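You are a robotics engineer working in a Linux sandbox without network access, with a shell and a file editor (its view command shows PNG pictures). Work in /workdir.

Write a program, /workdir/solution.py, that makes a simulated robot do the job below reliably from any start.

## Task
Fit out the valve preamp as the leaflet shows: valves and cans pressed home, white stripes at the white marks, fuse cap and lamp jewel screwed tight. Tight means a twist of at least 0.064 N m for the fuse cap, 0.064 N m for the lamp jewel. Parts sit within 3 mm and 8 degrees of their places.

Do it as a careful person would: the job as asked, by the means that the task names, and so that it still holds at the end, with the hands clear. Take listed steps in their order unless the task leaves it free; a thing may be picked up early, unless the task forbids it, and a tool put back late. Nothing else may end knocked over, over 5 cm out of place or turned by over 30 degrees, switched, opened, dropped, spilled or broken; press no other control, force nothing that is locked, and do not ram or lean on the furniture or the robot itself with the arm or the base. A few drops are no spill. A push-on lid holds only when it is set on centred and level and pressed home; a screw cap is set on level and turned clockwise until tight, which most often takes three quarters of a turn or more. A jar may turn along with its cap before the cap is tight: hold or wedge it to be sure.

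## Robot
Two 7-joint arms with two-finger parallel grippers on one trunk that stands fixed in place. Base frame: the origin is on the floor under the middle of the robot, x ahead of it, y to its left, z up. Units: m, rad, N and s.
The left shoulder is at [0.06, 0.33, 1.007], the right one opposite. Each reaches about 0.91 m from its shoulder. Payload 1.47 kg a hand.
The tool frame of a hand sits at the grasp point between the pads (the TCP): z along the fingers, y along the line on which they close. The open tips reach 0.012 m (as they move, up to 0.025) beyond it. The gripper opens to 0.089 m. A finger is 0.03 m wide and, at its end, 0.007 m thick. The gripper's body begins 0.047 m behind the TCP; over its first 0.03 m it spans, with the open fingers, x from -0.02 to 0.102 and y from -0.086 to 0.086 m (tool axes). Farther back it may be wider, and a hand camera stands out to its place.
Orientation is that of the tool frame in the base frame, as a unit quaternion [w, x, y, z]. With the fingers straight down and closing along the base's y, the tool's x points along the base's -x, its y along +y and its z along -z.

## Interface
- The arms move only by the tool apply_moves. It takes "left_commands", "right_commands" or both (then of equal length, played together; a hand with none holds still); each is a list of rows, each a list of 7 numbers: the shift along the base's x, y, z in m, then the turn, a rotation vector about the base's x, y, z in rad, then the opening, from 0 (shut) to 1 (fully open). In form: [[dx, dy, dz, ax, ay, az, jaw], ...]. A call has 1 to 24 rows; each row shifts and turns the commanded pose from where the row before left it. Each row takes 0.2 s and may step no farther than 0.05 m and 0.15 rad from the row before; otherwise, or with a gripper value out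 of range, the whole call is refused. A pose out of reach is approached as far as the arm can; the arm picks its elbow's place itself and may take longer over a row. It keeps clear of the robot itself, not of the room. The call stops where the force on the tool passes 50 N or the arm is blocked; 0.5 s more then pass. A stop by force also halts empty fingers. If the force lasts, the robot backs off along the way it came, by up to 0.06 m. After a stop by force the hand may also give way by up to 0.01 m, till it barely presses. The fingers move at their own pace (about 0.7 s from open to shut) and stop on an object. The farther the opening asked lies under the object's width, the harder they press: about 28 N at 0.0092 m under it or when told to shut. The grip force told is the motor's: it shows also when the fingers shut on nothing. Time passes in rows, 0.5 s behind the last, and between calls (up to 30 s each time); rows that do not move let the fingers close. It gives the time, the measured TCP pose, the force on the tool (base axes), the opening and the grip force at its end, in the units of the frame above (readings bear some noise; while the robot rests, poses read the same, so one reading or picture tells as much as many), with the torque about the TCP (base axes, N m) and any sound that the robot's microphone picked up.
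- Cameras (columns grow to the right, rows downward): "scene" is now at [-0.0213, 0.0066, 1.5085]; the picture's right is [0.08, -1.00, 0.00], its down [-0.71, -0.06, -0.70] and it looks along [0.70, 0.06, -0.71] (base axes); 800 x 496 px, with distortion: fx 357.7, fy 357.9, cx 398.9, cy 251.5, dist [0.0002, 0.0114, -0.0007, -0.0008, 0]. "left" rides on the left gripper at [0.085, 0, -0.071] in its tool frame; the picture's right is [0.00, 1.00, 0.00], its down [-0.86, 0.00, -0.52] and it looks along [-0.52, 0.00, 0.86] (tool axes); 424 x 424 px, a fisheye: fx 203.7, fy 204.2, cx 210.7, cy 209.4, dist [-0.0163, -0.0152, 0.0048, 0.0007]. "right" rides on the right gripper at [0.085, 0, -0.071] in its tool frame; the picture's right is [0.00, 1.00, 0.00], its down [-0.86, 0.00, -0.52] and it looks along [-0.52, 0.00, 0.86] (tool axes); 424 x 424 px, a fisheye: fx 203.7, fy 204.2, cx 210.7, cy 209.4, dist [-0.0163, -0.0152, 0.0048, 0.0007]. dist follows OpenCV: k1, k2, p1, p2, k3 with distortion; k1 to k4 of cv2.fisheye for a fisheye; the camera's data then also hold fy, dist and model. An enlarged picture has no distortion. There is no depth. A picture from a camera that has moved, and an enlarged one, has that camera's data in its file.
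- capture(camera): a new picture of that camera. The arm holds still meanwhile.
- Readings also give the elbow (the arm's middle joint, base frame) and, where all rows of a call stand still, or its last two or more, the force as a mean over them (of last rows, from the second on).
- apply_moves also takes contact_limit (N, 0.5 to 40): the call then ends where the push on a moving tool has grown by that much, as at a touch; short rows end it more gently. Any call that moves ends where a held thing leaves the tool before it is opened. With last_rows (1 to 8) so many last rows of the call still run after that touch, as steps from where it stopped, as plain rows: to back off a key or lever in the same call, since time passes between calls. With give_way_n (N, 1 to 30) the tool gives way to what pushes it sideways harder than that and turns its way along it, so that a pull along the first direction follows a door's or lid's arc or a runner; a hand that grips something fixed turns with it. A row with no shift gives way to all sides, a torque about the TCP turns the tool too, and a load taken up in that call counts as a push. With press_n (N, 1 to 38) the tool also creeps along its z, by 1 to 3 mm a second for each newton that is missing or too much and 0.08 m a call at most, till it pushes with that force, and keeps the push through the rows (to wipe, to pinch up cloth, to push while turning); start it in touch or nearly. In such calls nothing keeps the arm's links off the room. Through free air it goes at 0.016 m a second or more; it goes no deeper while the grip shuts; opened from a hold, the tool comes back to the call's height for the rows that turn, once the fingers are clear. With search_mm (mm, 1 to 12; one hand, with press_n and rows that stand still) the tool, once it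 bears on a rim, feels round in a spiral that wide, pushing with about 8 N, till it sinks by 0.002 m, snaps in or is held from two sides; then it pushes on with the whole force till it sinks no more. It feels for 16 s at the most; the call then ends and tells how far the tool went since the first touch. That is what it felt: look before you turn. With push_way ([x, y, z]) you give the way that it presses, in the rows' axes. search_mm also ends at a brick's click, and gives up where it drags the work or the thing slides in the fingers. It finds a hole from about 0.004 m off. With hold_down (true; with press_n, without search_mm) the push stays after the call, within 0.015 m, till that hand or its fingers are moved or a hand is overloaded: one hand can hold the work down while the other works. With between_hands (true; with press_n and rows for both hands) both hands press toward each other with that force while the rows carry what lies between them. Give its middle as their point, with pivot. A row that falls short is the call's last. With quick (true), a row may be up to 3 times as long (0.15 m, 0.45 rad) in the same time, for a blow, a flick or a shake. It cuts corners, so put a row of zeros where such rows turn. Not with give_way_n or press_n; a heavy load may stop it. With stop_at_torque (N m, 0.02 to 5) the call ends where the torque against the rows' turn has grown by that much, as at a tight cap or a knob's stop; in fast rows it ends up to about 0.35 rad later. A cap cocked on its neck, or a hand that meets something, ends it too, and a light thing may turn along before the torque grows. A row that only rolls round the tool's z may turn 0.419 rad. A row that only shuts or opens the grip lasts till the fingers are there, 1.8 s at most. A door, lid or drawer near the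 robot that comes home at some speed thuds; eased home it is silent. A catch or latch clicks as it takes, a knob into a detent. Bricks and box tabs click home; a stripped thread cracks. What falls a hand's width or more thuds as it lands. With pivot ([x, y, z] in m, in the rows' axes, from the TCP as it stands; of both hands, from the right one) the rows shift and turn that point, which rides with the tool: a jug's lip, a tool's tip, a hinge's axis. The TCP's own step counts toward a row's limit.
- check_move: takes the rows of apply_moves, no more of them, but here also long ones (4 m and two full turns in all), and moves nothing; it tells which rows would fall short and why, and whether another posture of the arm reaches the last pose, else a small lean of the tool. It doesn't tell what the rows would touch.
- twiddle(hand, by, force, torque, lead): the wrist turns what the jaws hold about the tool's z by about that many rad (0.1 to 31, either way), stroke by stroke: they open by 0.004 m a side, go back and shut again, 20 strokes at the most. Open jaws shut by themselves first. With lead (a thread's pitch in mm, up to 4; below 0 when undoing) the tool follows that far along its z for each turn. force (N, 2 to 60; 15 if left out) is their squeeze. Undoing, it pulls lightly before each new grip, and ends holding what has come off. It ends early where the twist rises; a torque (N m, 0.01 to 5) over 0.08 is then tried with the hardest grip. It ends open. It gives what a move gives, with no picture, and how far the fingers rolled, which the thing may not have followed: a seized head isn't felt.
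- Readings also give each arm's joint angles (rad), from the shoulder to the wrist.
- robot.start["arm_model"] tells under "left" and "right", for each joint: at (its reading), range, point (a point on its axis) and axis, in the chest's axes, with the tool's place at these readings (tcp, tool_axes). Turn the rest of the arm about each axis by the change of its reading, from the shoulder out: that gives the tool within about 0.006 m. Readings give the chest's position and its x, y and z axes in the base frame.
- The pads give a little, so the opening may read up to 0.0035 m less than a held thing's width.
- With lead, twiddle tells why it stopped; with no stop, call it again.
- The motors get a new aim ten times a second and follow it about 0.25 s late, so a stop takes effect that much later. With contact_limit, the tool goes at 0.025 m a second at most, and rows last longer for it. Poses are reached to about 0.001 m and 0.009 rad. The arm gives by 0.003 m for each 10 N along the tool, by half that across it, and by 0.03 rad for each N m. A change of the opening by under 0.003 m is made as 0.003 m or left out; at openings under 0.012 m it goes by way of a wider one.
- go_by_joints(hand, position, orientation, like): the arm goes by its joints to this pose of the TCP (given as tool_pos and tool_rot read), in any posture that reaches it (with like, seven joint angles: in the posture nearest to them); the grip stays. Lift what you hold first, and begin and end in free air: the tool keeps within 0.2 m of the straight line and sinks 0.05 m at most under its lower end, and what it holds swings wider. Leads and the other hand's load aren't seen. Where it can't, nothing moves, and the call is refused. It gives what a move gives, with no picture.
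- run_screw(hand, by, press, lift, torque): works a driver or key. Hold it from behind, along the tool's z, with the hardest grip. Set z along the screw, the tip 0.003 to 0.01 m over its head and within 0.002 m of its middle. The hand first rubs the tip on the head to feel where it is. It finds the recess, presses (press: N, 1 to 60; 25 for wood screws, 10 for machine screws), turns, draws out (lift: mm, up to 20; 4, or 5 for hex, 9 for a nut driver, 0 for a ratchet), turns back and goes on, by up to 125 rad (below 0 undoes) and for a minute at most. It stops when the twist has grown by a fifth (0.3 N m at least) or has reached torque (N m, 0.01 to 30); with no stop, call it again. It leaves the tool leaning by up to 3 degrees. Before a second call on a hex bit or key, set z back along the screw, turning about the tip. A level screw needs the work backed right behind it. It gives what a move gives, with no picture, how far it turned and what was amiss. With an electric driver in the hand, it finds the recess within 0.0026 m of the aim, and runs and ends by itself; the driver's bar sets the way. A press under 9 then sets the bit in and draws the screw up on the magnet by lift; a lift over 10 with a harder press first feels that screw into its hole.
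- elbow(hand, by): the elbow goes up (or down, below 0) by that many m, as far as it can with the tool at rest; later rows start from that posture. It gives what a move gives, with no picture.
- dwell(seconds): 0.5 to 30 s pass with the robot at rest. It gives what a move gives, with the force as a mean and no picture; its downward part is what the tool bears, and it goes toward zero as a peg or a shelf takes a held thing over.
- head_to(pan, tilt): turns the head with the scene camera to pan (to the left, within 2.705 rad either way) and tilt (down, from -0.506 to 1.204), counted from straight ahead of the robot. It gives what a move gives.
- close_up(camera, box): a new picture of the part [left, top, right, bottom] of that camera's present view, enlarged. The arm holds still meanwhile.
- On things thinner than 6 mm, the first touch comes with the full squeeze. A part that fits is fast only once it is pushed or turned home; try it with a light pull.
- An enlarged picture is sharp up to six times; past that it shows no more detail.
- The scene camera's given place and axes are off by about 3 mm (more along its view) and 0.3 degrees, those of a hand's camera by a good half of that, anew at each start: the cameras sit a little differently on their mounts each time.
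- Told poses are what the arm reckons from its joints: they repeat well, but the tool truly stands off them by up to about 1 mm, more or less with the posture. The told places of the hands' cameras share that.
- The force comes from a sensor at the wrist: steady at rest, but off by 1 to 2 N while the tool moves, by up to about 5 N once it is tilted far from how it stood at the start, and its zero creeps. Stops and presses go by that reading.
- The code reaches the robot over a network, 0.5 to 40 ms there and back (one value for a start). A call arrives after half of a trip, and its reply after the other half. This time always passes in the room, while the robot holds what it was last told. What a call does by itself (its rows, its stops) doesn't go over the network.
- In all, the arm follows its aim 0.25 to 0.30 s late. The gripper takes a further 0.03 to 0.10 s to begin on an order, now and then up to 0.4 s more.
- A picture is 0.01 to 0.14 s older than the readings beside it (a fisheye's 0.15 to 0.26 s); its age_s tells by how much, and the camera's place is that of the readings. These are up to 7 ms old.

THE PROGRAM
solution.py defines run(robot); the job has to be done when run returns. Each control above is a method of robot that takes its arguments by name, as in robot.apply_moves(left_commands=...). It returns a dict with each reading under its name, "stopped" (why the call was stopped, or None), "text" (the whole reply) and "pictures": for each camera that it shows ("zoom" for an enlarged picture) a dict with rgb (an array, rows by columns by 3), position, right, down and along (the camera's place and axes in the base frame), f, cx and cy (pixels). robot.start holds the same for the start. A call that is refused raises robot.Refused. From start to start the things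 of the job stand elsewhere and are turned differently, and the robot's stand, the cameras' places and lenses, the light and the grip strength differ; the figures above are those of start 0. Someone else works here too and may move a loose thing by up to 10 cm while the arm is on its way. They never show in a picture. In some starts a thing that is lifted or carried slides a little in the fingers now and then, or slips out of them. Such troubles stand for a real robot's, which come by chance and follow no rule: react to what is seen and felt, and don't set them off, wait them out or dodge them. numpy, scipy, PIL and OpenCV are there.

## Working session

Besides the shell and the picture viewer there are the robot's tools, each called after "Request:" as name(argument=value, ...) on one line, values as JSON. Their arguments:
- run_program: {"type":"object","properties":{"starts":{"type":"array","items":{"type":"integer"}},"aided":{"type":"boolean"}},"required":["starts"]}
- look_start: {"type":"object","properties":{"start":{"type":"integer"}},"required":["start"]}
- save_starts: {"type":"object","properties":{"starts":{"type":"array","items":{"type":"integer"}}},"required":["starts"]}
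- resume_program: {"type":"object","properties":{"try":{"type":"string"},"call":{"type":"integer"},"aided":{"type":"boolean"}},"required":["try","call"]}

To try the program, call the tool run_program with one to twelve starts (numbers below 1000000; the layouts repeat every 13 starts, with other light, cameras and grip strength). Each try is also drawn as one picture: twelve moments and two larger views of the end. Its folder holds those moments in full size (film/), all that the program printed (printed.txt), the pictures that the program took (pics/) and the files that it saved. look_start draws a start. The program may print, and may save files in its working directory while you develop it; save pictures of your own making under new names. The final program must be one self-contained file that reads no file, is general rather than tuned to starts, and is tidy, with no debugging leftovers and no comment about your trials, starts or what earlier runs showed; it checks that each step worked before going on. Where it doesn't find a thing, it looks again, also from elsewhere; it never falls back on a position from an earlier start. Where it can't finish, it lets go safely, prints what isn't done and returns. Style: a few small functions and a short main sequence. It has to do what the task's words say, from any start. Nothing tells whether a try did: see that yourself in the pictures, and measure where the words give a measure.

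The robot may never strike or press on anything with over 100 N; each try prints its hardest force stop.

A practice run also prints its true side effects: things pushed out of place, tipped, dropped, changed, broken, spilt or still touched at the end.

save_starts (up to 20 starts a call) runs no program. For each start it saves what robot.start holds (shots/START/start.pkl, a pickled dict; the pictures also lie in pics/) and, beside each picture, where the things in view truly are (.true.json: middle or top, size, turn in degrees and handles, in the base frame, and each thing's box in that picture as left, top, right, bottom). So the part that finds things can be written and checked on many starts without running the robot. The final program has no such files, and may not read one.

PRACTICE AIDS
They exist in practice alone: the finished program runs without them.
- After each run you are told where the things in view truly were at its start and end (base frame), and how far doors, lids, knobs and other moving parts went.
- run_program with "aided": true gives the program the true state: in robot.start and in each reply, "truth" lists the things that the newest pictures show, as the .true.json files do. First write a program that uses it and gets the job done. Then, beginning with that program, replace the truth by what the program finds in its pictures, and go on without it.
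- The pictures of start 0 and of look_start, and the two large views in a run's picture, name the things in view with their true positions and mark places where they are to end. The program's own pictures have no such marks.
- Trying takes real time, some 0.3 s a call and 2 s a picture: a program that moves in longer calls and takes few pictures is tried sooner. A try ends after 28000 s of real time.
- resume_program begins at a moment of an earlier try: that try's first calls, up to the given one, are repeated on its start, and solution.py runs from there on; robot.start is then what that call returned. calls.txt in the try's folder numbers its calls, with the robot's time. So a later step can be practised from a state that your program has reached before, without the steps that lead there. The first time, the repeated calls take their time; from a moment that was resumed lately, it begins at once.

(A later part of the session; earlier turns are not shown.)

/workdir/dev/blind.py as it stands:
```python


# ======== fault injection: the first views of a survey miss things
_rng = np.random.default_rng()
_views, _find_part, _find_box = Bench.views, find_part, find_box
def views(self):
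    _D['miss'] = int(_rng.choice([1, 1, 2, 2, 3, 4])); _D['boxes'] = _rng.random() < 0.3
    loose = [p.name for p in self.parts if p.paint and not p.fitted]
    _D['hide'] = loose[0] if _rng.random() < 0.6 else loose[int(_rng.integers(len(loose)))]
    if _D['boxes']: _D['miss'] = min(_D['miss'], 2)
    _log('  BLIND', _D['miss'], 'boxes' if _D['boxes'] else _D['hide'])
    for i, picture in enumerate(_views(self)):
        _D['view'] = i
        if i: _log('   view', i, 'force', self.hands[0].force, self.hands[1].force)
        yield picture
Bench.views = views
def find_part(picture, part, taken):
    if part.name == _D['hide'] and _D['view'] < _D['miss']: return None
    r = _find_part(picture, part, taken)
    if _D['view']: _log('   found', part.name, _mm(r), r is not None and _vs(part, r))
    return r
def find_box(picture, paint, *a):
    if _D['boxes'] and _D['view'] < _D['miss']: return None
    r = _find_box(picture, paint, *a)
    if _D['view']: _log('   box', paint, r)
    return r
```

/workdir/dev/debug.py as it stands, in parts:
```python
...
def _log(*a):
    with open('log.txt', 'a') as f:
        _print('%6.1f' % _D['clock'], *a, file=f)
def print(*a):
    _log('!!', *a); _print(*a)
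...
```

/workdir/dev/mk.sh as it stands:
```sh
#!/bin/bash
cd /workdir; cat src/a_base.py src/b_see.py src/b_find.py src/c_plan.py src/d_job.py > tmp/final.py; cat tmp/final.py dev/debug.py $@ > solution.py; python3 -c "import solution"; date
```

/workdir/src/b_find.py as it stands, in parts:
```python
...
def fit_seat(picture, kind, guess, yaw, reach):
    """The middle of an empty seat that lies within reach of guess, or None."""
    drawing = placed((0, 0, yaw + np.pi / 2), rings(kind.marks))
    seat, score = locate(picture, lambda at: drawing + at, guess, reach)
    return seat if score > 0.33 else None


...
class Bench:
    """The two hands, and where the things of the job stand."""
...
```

```bash
cd /workdir && sed -i 's/    return seat if score > 0.33 else None/    return seat if score > 0.42 else None/' src/b_find.py src/b_see.py && grep -n "return seat if" src/*.py && cat >> dev/blind.py <<'E'
_align = Bench.align
def align(self):
    _align(self)
    if _rng.random() < 0.5:
        self.scene_offset = np.zeros(3); _log('!! NO ALIGN')
Bench.align = align
E
bash dev/mk.sh dev/blind.py; rm -rf tmp/src_061; cp -r src tmp/src_061
```

```text
src/b_find.py:82:    return seat if score > 0.42 else None
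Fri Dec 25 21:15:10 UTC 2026
```

Request:
run_program(starts=[425,404,431,434], aided=true)

```text
start 425: the program ran to its end; ended at 1383 s after 938 calls; force stops 0; side effects: none; picture: runs/061_start425/film.png
truly, at the start (base frame, m): valve preamp middle [0.805, -0.004, 0.797], turned -86.0 degrees; output valve middle [0.736, 0.326, 0.799], turned -59.0 degrees; rectifier valve middle [0.708, 0.26, 0.789], turned -164.0 degrees; small valve middle [0.647, 0.287, 0.782], turned -114.0 degrees; small valve middle [0.676, 0.353, 0.782], turned -114.0 degrees; small valve middle [0.621, 0.377, 0.782], turned -114.0 degrees; shield can middle [0.639, -0.133, 0.772], turned -79.0 degrees; shield can middle [0.654, -0.214, 0.772], turned -78.0 degrees; shield can middle [0.635, 0.04, 0.772], turned -106.0 degrees; fuse cap middle [0.56, -0.11, 0.753], turned -69.0 degrees; lamp jewel middle [0.558, -0.175, 0.752], turned -74.0 degrees; door lever middle [0.339, 0.522, 1.021], turned to -0.0 degrees (shut 0.0, open 40.0); tall block middle [0.57, -0.282, 0.78], turned -94.0 degrees; tall block middle [0.643, -0.282, 0.78], turned -87.0 degrees; short block middle [0.563, -0.356, 0.755], turned -86.0 degrees; extra tall block middle [0.727, -0.278, 0.792], turned -94.0 degrees
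truly, at the end (base frame, m): valve preamp middle [0.805, -0.004, 0.797], turned -87.0 degrees; output valve middle [0.839, 0.098, 0.85], turned -87.0 degrees; rectifier valve middle [0.844, 0.02, 0.84], turned -86.0 degrees; small valve middle [0.77, 0.0, 0.827], turned -134.0 degrees; small valve middle [0.764, 0.114, 0.827], turned -133.0 degrees; small valve middle [0.767, 0.057, 0.827], turned -144.0 degrees; shield can middle [0.764, 0.114, 0.828], turned -36.0 degrees; shield can middle [0.767, 0.057, 0.828], turned 19.0 degrees; shield can middle [0.77, 0.0, 0.828], turned -118.0 degrees; fuse cap middle [0.778, -0.121, 0.82], turned -86.0 degrees; lamp jewel middle [0.774, -0.061, 0.812], turned -76.0 degrees; door lever middle [0.339, 0.522, 1.021], turned to -0.0 degrees (shut 0.0, open 40.0); door middle [0.05, 0.522, 0.999], turned to 0.0 degrees (shut 0.0, open 100.0); tall block middle [0.57, -0.282, 0.78], turned -94.0 degrees; short block middle [0.563, -0.356, 0.755], turned -86.0 degrees; short block middle [0.563, -0.428, 0.755], turned -91.0 degrees
truly, parts that move: door lever turns from 0 (shut) to 40 (open) degrees: -0 at the start, -0 to -0 on the way, -0 at the end; door turns from 0 (shut) to 100 (open) degrees: 0 at the start, 0 to 0 on the way, 0 at the end
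rectifier: its stripe is not to be seen
rectifier: its stripe is not to be seen
output valve: its stripe is not to be seen
yellow can: it is not to be seen
Done.

start 404: the program ran to its end; ended at 1642 s after 1146 calls; force stops 0; side effects: none; picture: runs/061_start404/film.png
truly, at the start (base frame, m): valve preamp middle [0.811, 0.031, 0.797], turned -91.0 degrees; output valve middle [0.728, 0.343, 0.799], turned -52.0 degrees; rectifier valve middle [0.707, 0.274, 0.789], turned -157.0 degrees; small valve middle [0.644, 0.293, 0.782], turned -107.0 degrees; small valve middle [0.664, 0.362, 0.782], turned -107.0 degrees; small valve middle [0.607, 0.379, 0.782], turned -107.0 degrees; shield can middle [0.693, -0.159, 0.772], turned -103.0 degrees; shield can middle [0.623, -0.22, 0.772], turned -111.0 degrees; shield can middle [0.648, -0.093, 0.772], turned -101.0 degrees; fuse cap middle [0.693, -0.229, 0.753], turned -115.0 degrees; lamp jewel middle [0.551, -0.168, 0.752], turned -108.0 degrees; door lever middle [0.339, 0.522, 1.021], turned to -0.0 degrees (shut 0.0, open 40.0); valve holder middle [0.658, 0.326, 0.75], turned -107.0 degrees; tall block middle [0.57, -0.282, 0.78], turned -94.0 degrees; tall block middle [0.643, -0.282, 0.78], turned -87.0 degrees; short block middle [0.563, -0.356, 0.755], turned -86.0 degrees
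truly, at the end (base frame, m): valve preamp middle [0.81, 0.031, 0.797], turned -91.0 degrees; output valve middle [0.852, 0.13, 0.85], turned -93.0 degrees; rectifier valve middle [0.851, 0.052, 0.84], turned -95.0 degrees; small valve middle [0.776, 0.037, 0.827], turned -126.0 degrees; small valve middle [0.778, 0.151, 0.827], turned -139.0 degrees; small valve middle [0.777, 0.094, 0.827], turned -140.0 degrees; shield can middle [0.778, 0.151, 0.828], turned -89.0 degrees; shield can middle [0.777, 0.094, 0.828], turned 4.0 degrees; shield can middle [0.776, 0.037, 0.828], turned -113.0 degrees; fuse cap middle [0.774, -0.084, 0.82], turned -60.0 degrees; lamp jewel middle [0.775, -0.024, 0.812], turned -133.0 degrees; door lever middle [0.339, 0.522, 1.021], turned to -0.0 degrees (shut 0.0, open 40.0); door middle [0.05, 0.522, 0.999], turned to 0.0 degrees (shut 0.0, open 100.0); tall block middle [0.57, -0.282, 0.78], turned -94.0 degrees; short block middle [0.563, -0.356, 0.755], turned -86.0 degrees; short block middle [0.563, -0.428, 0.755], turned -91.0 degrees
truly, parts that move: door lever turns from 0 (shut) to 40 (open) degrees: -0 at the start, -0 to -0 on the way, -0 at the end; door turns from 0 (shut) to 100 (open) degrees: 0 at the start, 0 to 0 on the way, 0 at the end
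lamp jewel: it is not to be seen
lamp jewel: it is not to be seen
lamp jewel: it is not to be seen
Done.

start 431: the program ran to its end; ended at 1542 s after 1093 calls; force stops 0; side effects: none; picture: runs/061_start431/film.png
truly, at the start (base frame, m): valve preamp middle [0.809, 0.005, 0.797], turned -100.0 degrees; output valve middle [0.72, 0.312, 0.799], turned -55.0 degrees; rectifier valve middle [0.695, 0.244, 0.789], turned -160.0 degrees; small valve middle [0.633, 0.267, 0.782], turned -110.0 degrees; small valve middle [0.658, 0.335, 0.782], turned -110.0 degrees; small valve middle [0.602, 0.356, 0.782], turned -110.0 degrees; shield can middle [0.754, -0.195, 0.772], turned -66.0 degrees; shield can middle [0.651, -0.143, 0.772], turned -80.0 degrees; shield can middle [0.589, -0.073, 0.772], turned -85.0 degrees; fuse cap middle [0.656, 0.021, 0.753], turned -80.0 degrees; lamp jewel middle [0.582, -0.222, 0.752], turned -108.0 degrees; door lever middle [0.339, 0.522, 1.021], turned to -0.0 degrees (shut 0.0, open 40.0); tall block middle [0.57, -0.282, 0.78], turned -94.0 degrees; valve holder middle [0.649, 0.3, 0.75], turned -110.0 degrees; tall block middle [0.643, -0.282, 0.78], turned -87.0 degrees
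truly, at the end (base frame, m): valve preamp middle [0.808, 0.005, 0.797], turned -100.0 degrees; output valve middle [0.866, 0.096, 0.85], turned -100.0 degrees; rectifier valve middle [0.852, 0.019, 0.841], turned -101.0 degrees; small valve middle [0.776, 0.017, 0.827], turned -127.0 degrees; small valve middle [0.796, 0.129, 0.827], turned -141.0 degrees; small valve middle [0.785, 0.073, 0.827], turned -143.0 degrees; shield can middle [0.796, 0.129, 0.828], turned -16.0 degrees; shield can middle [0.786, 0.073, 0.828], turned -58.0 degrees; shield can middle [0.776, 0.017, 0.828], turned -55.0 degrees; fuse cap middle [0.754, -0.102, 0.82], turned -113.0 degrees; lamp jewel middle [0.765, -0.043, 0.812], turned -104.0 degrees; door lever middle [0.339, 0.522, 1.021], turned to -0.0 degrees (shut 0.0, open 40.0); door middle [0.05, 0.522, 0.999], turned to 0.0 degrees (shut 0.0, open 100.0); tall block middle [0.57, -0.282, 0.78], turned -94.0 degrees; short block middle [0.563, -0.356, 0.755], turned -86.0 degrees; short block middle [0.563, -0.428, 0.755], turned -91.0 degrees
truly, parts that move: door lever turns from 0 (shut) to 40 (open) degrees: -0 at the start, -0 to -0 on the way, -0 at the end; door turns from 0 (shut) to 100 (open) degrees: 0 at the start, 0 to 0 on the way, 0 at the end
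Done.

start 434: the program ran to its end; ended at 1309 s after 906 calls; force stops 0; side effects: none; picture: runs/061_start434/film.png
truly, at the start (base frame, m): valve preamp middle [0.78, -0.035, 0.797], turned -90.0 degrees; output valve middle [0.674, 0.341, 0.799], turned -14.0 degrees; rectifier valve middle [0.699, 0.274, 0.789], turned -119.0 degrees; small valve middle [0.638, 0.251, 0.782], turned -69.0 degrees; small valve middle [0.612, 0.318, 0.782], turned -69.0 degrees; small valve middle [0.556, 0.296, 0.782], turned -69.0 degrees; shield can middle [0.613, -0.169, 0.772], turned -98.0 degrees; shield can middle [0.649, -0.225, 0.772], turned -105.0 degrees; shield can middle [0.583, -0.045, 0.772], turned -125.0 degrees; fuse cap middle [0.542, -0.146, 0.753], turned -112.0 degrees; lamp jewel middle [0.599, -0.234, 0.752], turned -121.0 degrees; door lever middle [0.339, 0.522, 1.021], turned to -0.0 degrees (shut 0.0, open 40.0); valve holder middle [0.629, 0.286, 0.75], turned -69.0 degrees; tall block middle [0.57, -0.282, 0.78], turned -94.0 degrees
truly, at the end (base frame, m): valve preamp middle [0.779, -0.035, 0.797], turned -90.0 degrees; output valve middle [0.819, 0.066, 0.851], turned -89.0 degrees; rectifier valve middle [0.82, -0.013, 0.84], turned -88.0 degrees; small valve middle [0.745, -0.029, 0.827], turned -73.0 degrees; small valve middle [0.745, 0.085, 0.827], turned -87.0 degrees; small valve middle [0.745, 0.028, 0.827], turned -88.0 degrees; shield can middle [0.745, 0.085, 0.828], turned -59.0 degrees; shield can middle [0.745, 0.028, 0.828], turned -8.0 degrees; shield can middle [0.745, -0.029, 0.828], turned -135.0 degrees; fuse cap middle [0.746, -0.15, 0.82], turned -128.0 degrees; lamp jewel middle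 [0.745, -0.09, 0.812], turned -67.0 degrees; door lever middle [0.339, 0.522, 1.021], turned to -0.0 degrees (shut 0.0, open 40.0); door middle [0.05, 0.522, 0.999], turned to 0.0 degrees (shut 0.0, open 100.0); tall block middle [0.57, -0.282, 0.78], turned -94.0 degrees; short block middle [0.563, -0.356, 0.755], turned -86.0 degrees; short block middle [0.563, -0.428, 0.755], turned -91.0 degrees
truly, parts that move: door lever turns from 0 (shut) to 40 (open) degrees: -0 at the start, -0 to -0 on the way, -0 at the end; door turns from 0 (shut) to 100 (open) degrees: 0 at the start, 0 to 0 on the way, 0 at the end
fuse: it does not go into its holder
fuse: it does not go into its holder
Done.
```

```bash
cd /workdir; for r in 425 404 431 434; do echo == $r; grep -h -E "MOVED|GLIDE|REFUSED|NO ALIGN|STOP|sweep|turns|Traceback" runs/061_start$r/log.txt | grep -v -E "STOP (screw/screw_down|screw_down|fit/screw|fit/plug|.*is_tight)" | cut -c1-150; done; grep -h -B3 "stripe is not" runs/061_start425/log.txt | cut -c1-130; grep -h "view [0-9] force" runs/061*/log.txt | python3 -c "
import sys,re,numpy as np
m=[np.abs([float(x) for x in re.findall(r'-?\d+\.\d*',l.split('force')[1])]).max() for l in sys.stdin]; print(len(m),max(m))"
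```

```text
== 425
  30.9 !! NO ALIGN
  56.8   sweep [-106.  -71.] tilt 0
 232.7   sweep [-15.  10.] tilt 0
 814.9   sweep [ 6. 31.] tilt 45
1108.4   turns 3.05 True
1152.0   sweep [-14.  21.] tilt 45
1378.1   turns 2.99 True
== 404
  49.4   sweep [-105.  -65.] tilt 0
  81.3   sweep [-95. -70.] tilt 0
 187.7   sweep [-19.  16.] tilt 0
 759.8   sweep [ 3. 13.] tilt 45
1304.8   turns 3.12 True
1356.3   sweep [-11.  14.] tilt 45
1635.8   turns 3.01 True
== 431
  25.2 !! NO ALIGN
  68.5 !! GLIDE left [0.5466 0.2172 0.886 ] [ 1.094  0.021 -0.908  2.456 -1.138  0.197  1.414]
  69.5   sweep [-108.  -73.] tilt 0
 104.0   sweep [-103.  -73.] tilt 0
 132.6 !! GLIDE left [0.691  0.2437 0.9015] [-2.723 -0.379  2.827  2.176 -0.171 -0.182  0.3  ]
 146.8 !! GLIDE left [0.7963 0.037  0.9316] [-2.698 -0.754  3.07   1.428  0.185  0.178 -0.143]
 219.3   sweep [-22.  13.] tilt 0
 739.5   sweep [-8.  2.] tilt 45
1278.9   turns 3.21 True
1329.7   sweep [-32.  13.] tilt 45
1535.8   turns 3.0 True
== 434
  57.4   sweep [-105.  -20.] tilt 0
  82.6   sweep [-45. -30.] tilt 0
 194.4   sweep [-54.  56.] tilt 0
 221.0   sweep [-54.  56.] tilt 0
 247.0   sweep [-54.  56.] tilt 0
 273.9   sweep [-8.  7.] tilt 0
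 831.1   sweep [-1. 29.] tilt 45
1080.0   turns 2.99 True
1121.8   sweep [-30.  30.] tilt 45
1303.3   turns 2.99 True
 153.0    found red can [ 637.6 -132.3  740. ] TRUE-is [ 1.4 -0.7  0. ] tilt 0 yaw -79.0
 153.0   survey amp [ 0.7931 -0.0079 -1.5191] holder [ 0.659   0.3125 -1.9772] [('red', [638.0, -132.0]), ('yellow', [643.0, -215.
 160.1   stripe None ('TRUE', -176)
 160.1 !! rectifier: its stripe is not to be seen
--
 171.3    found yellow can [ 654.  -213.2  740. ] TRUE-is [ 0.  -0.8  0. ] tilt 0 yaw -78.0
 171.3   survey amp [ 0.7932 -0.0079 -1.519 ] holder [ 0.6591  0.3124 -1.979 ] [('red', [629.0, -134.0]), ('yellow', [654.0, -213.
 179.7   stripe None ('TRUE', -176)
 179.7 !! rectifier: its stripe is not to be seen
--
 316.4    found red can [ 639.1 -132.   740. ] TRUE-is [-0.1 -1.   0. ] tilt 0 yaw -79.0
 316.4   survey amp [ 0.7933 -0.0078 -1.5182] holder [ 0.6596  0.3123 -1.9841] [('red', [639.0, -132.0]), ('yellow', [643.0, -215.
 325.8   stripe None ('TRUE', -177)
 325.8 !! output valve: its stripe is not to be seen
139 1.3
```

```bash
cd /workdir && awk '$1>38 && $1<215' runs/061_start431/log.txt | grep -v -E "press z|relax z|found|view [0-9]|survey|box |BLIND|is_fast" | cut -c1-200 | head -48; echo; grep -c GLIDE runs/03[3-9]*/log.txt runs/04*/log.txt runs/06*/log.txt | grep -v ":0"; grep -h ELBOW runs/03[3-9]*/log.txt runs/04*/log.txt runs/06*/log.txt | python3 -c "
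import sys,re
v=sorted((float(re.search(r'\[\S+ (\S+),',l).group(1)),l.strip()[:170]) for l in sys.stdin); print(len(v)); [print(x[1]) for x in v[-6:]]"
```

```text
  49.6   grip left [ 45.  -3. -22.] 
  53.9    ELBOW face_mark/carry [-0.0041, 0.349, 1.2969] [0.4527, 0.2586, 1.0084] [0.243, -0.403, -0.058, 2.368, -0.024, 0.991, 0.291]
  58.1    UNLIKE [ 1.37 -0.06 -1.15  2.45 -0.66  0.32  0.95] [1.114, -0.037, -0.89, 2.456, -0.6, 0.311, 0.909]
  59.1    UNLIKE [ 1.42 -0.02 -1.2   2.46 -0.69  0.27  0.99] [1.103, -0.01, -0.888, 2.459, -0.653, 0.272, 0.955]
  60.1    UNLIKE [ 1.46  0.01 -1.24  2.46 -0.7   0.25  1.  ] [1.1, 0.002, -0.887, 2.459, -0.703, 0.255, 1.004]
  61.2    UNLIKE [ 1.48  0.02 -1.27  2.46 -0.72  0.23  1.02] [1.096, 0.009, -0.89, 2.461, -0.724, 0.239, 1.025]
  62.3    UNLIKE [ 1.49  0.02 -1.28  2.46 -0.72  0.23  1.03] [1.096, 0.007, -0.892, 2.464, -0.757, 0.23, 1.052]
  63.4    UNLIKE [ 1.49  0.02 -1.28  2.47 -0.74  0.22  1.04] [1.096, 0.007, -0.892, 2.464, -0.756, 0.23, 1.052]
  64.5    UNLIKE [ 1.49  0.02 -1.28  2.47 -0.73  0.22  1.04] [1.096, 0.007, -0.892, 2.464, -0.756, 0.23, 1.052]
  65.5    UNLIKE [ 1.49  0.02 -1.28  2.47 -0.73  0.22  1.04] [1.096, 0.007, -0.892, 2.464, -0.756, 0.23, 1.052]
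  66.6    UNLIKE [ 1.49  0.02 -1.28  2.47 -0.73  0.22  1.04] [1.096, 0.007, -0.892, 2.464, -0.756, 0.23, 1.052]
  67.7    UNLIKE [ 1.49  0.02 -1.28  2.47 -0.73  0.22  1.04] [1.096, 0.007, -0.892, 2.464, -0.756, 0.23, 1.052]
  68.5 !! GLIDE left [0.5466 0.2172 0.886 ] [ 1.094  0.021 -0.908  2.456 -1.138  0.197  1.414]
  69.5    spot_stripe fit score 0.47 [-1.1  4.8] TRUE-is [ 1.1 -0.6  0. ] tilt 0 yaw -160.0
  69.5   stripe None ('TRUE', 110)
  69.5   sweep [-108.  -73.] tilt 0
  77.2    take fit score 0.53 [ 0.2 -0.3] TRUE-is [ 1.  -0.3  0. ] tilt 0 yaw -160.0
 100.2    UNLIKE [-0.85  0.03  0.99  2.45 -0.78  0.12  0.87] [-0.532, 0.012, 0.675, 2.461, -0.74, 0.117, 0.838]
 104.0    spot_stripe fit score 0.45 [-0.4  0.3] TRUE-is [ 1.4 -0.6  0. ] tilt 0 yaw -63.0
 104.0   stripe -153.4 ('TRUE', -153)
 104.0   sweep [-103.  -73.] tilt 0
 111.5    take fit score 0.55 [0.3 0.1] TRUE-is [ 1.1 -0.6  0. ] tilt 0 yaw -63.0
 125.9    UNLIKE [-0.85  0.02  0.99  2.46 -0.79  0.11  0.82] [-0.522, 0.012, 0.661, 2.466, -0.752, 0.105, 0.796]
 129.6    spot_stripe fit score 0.45 [-0.8 -1. ] TRUE-is [1.8 0.4 0. ] tilt 0 yaw -81.0
 129.6   stripe -171.0 ('TRUE', -171)
 132.6 !! GLIDE left [0.691  0.2437 0.9015] [-2.723 -0.379  2.827  2.176 -0.171 -0.182  0.3  ]
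 135.3    take fit score 0.55 [ 1.  -0.7] TRUE-is [0.9 1.1 0. ] tilt 0 yaw -81.0
 140.2    take fit score 0.58 [-0.1  0.2] TRUE-is [0.9 0.9 0. ] tilt 0 yaw -81.0
 146.8 !! GLIDE left [0.7963 0.037  0.9316] [-2.698 -0.754  3.07   1.428  0.185  0.178 -0.143]
 147.8   seat score 0.70 [1.3 3.7]
 147.8   held [-0.6 -1.8  0.7 -0. ] score 0.55 w 0.0283 ('TRUE', array([ 0.2,  0.4, -0. ]), 'tilt', 1, 'yaw-amp', 0)
 164.8    SOUND heard: snap
 197.4   stripe 169.9 ('TRUE', 170)
 197.4   socket score 0.55 [ 2.8 -0.4]
 197.4 == output valve call 151
 205.7   grip left [ 45.  -2. -21.] 
 211.7    ELBOW face_mark/carry [-0.005, 0.3499, 1.297] [0.4658, 0.2924, 1.0077] [0.208, -0.403, -0.113, 2.382, -0.026, 0.939, 0.216]

runs/037_start67/log.txt:1
runs/037_start73/log.txt:1
runs/043_start116/log.txt:4
runs/043_start117/log.txt:1
runs/043_start119/log.txt:1
runs/060_start423/log.txt:1
runs/061_start431/log.txt:3
101
29.2    ELBOW face_mark/carry [0.016, 0.352, 1.3009] [0.474, 0.2381, 1.0078] [0.386, -0.344, -0.068, 2.34, -0.284, 0.941, 0.752]
154.3    ELBOW face_mark/turn_in_place [0.2769, 0.3552, 1.209] [0.6729, 0.3421, 0.8163] [-0.152, 0.649, 0.166, 1.581, -0.129, 0.92, -0.358]
228.9    ELBOW fit/take [0.2388, 0.3559, 1.2429] [0.6372, 0.251, 0.795] [-0.253, 0.487, 0.386, 2.225, 0.136, -0.038, -0.485]
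282.3    ELBOW fit/take [0.239, 0.3569, 1.243] [0.6369, 0.253, 0.7947] [-0.258, 0.487, 0.391, 2.224, 0.155, -0.035, -0.506]
45.2    ELBOW take/carry [0.1119, 0.358, 1.2988] [0.5464, 0.2197, 0.9015] [1.581, -0.134, -1.367, 2.44, -1.19, 0.346, 1.405]
386.4    ELBOW fit/take [0.24, 0.3591, 1.2421] [0.6386, 0.2553, 0.7949] [-0.271, 0.492, 0.398, 2.22, 0.161, -0.033, -0.522]
```

```bash
cd /workdir && bash dev/mk.sh && cp tmp/final.py solution.py && cp tmp/final.py tmp/final_062.py && grep -n -i -E "truth|debug|open\(|pickle|imwrite" solution.py; python3 -c "import solution; print('ok')"; python3 -m pyflakes solution.py 2>/dev/null; md5sum solution.py
```

```text
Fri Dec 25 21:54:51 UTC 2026
ok
d0406c8f6dc24140a5726fdb1f096e1d  solution.py
```

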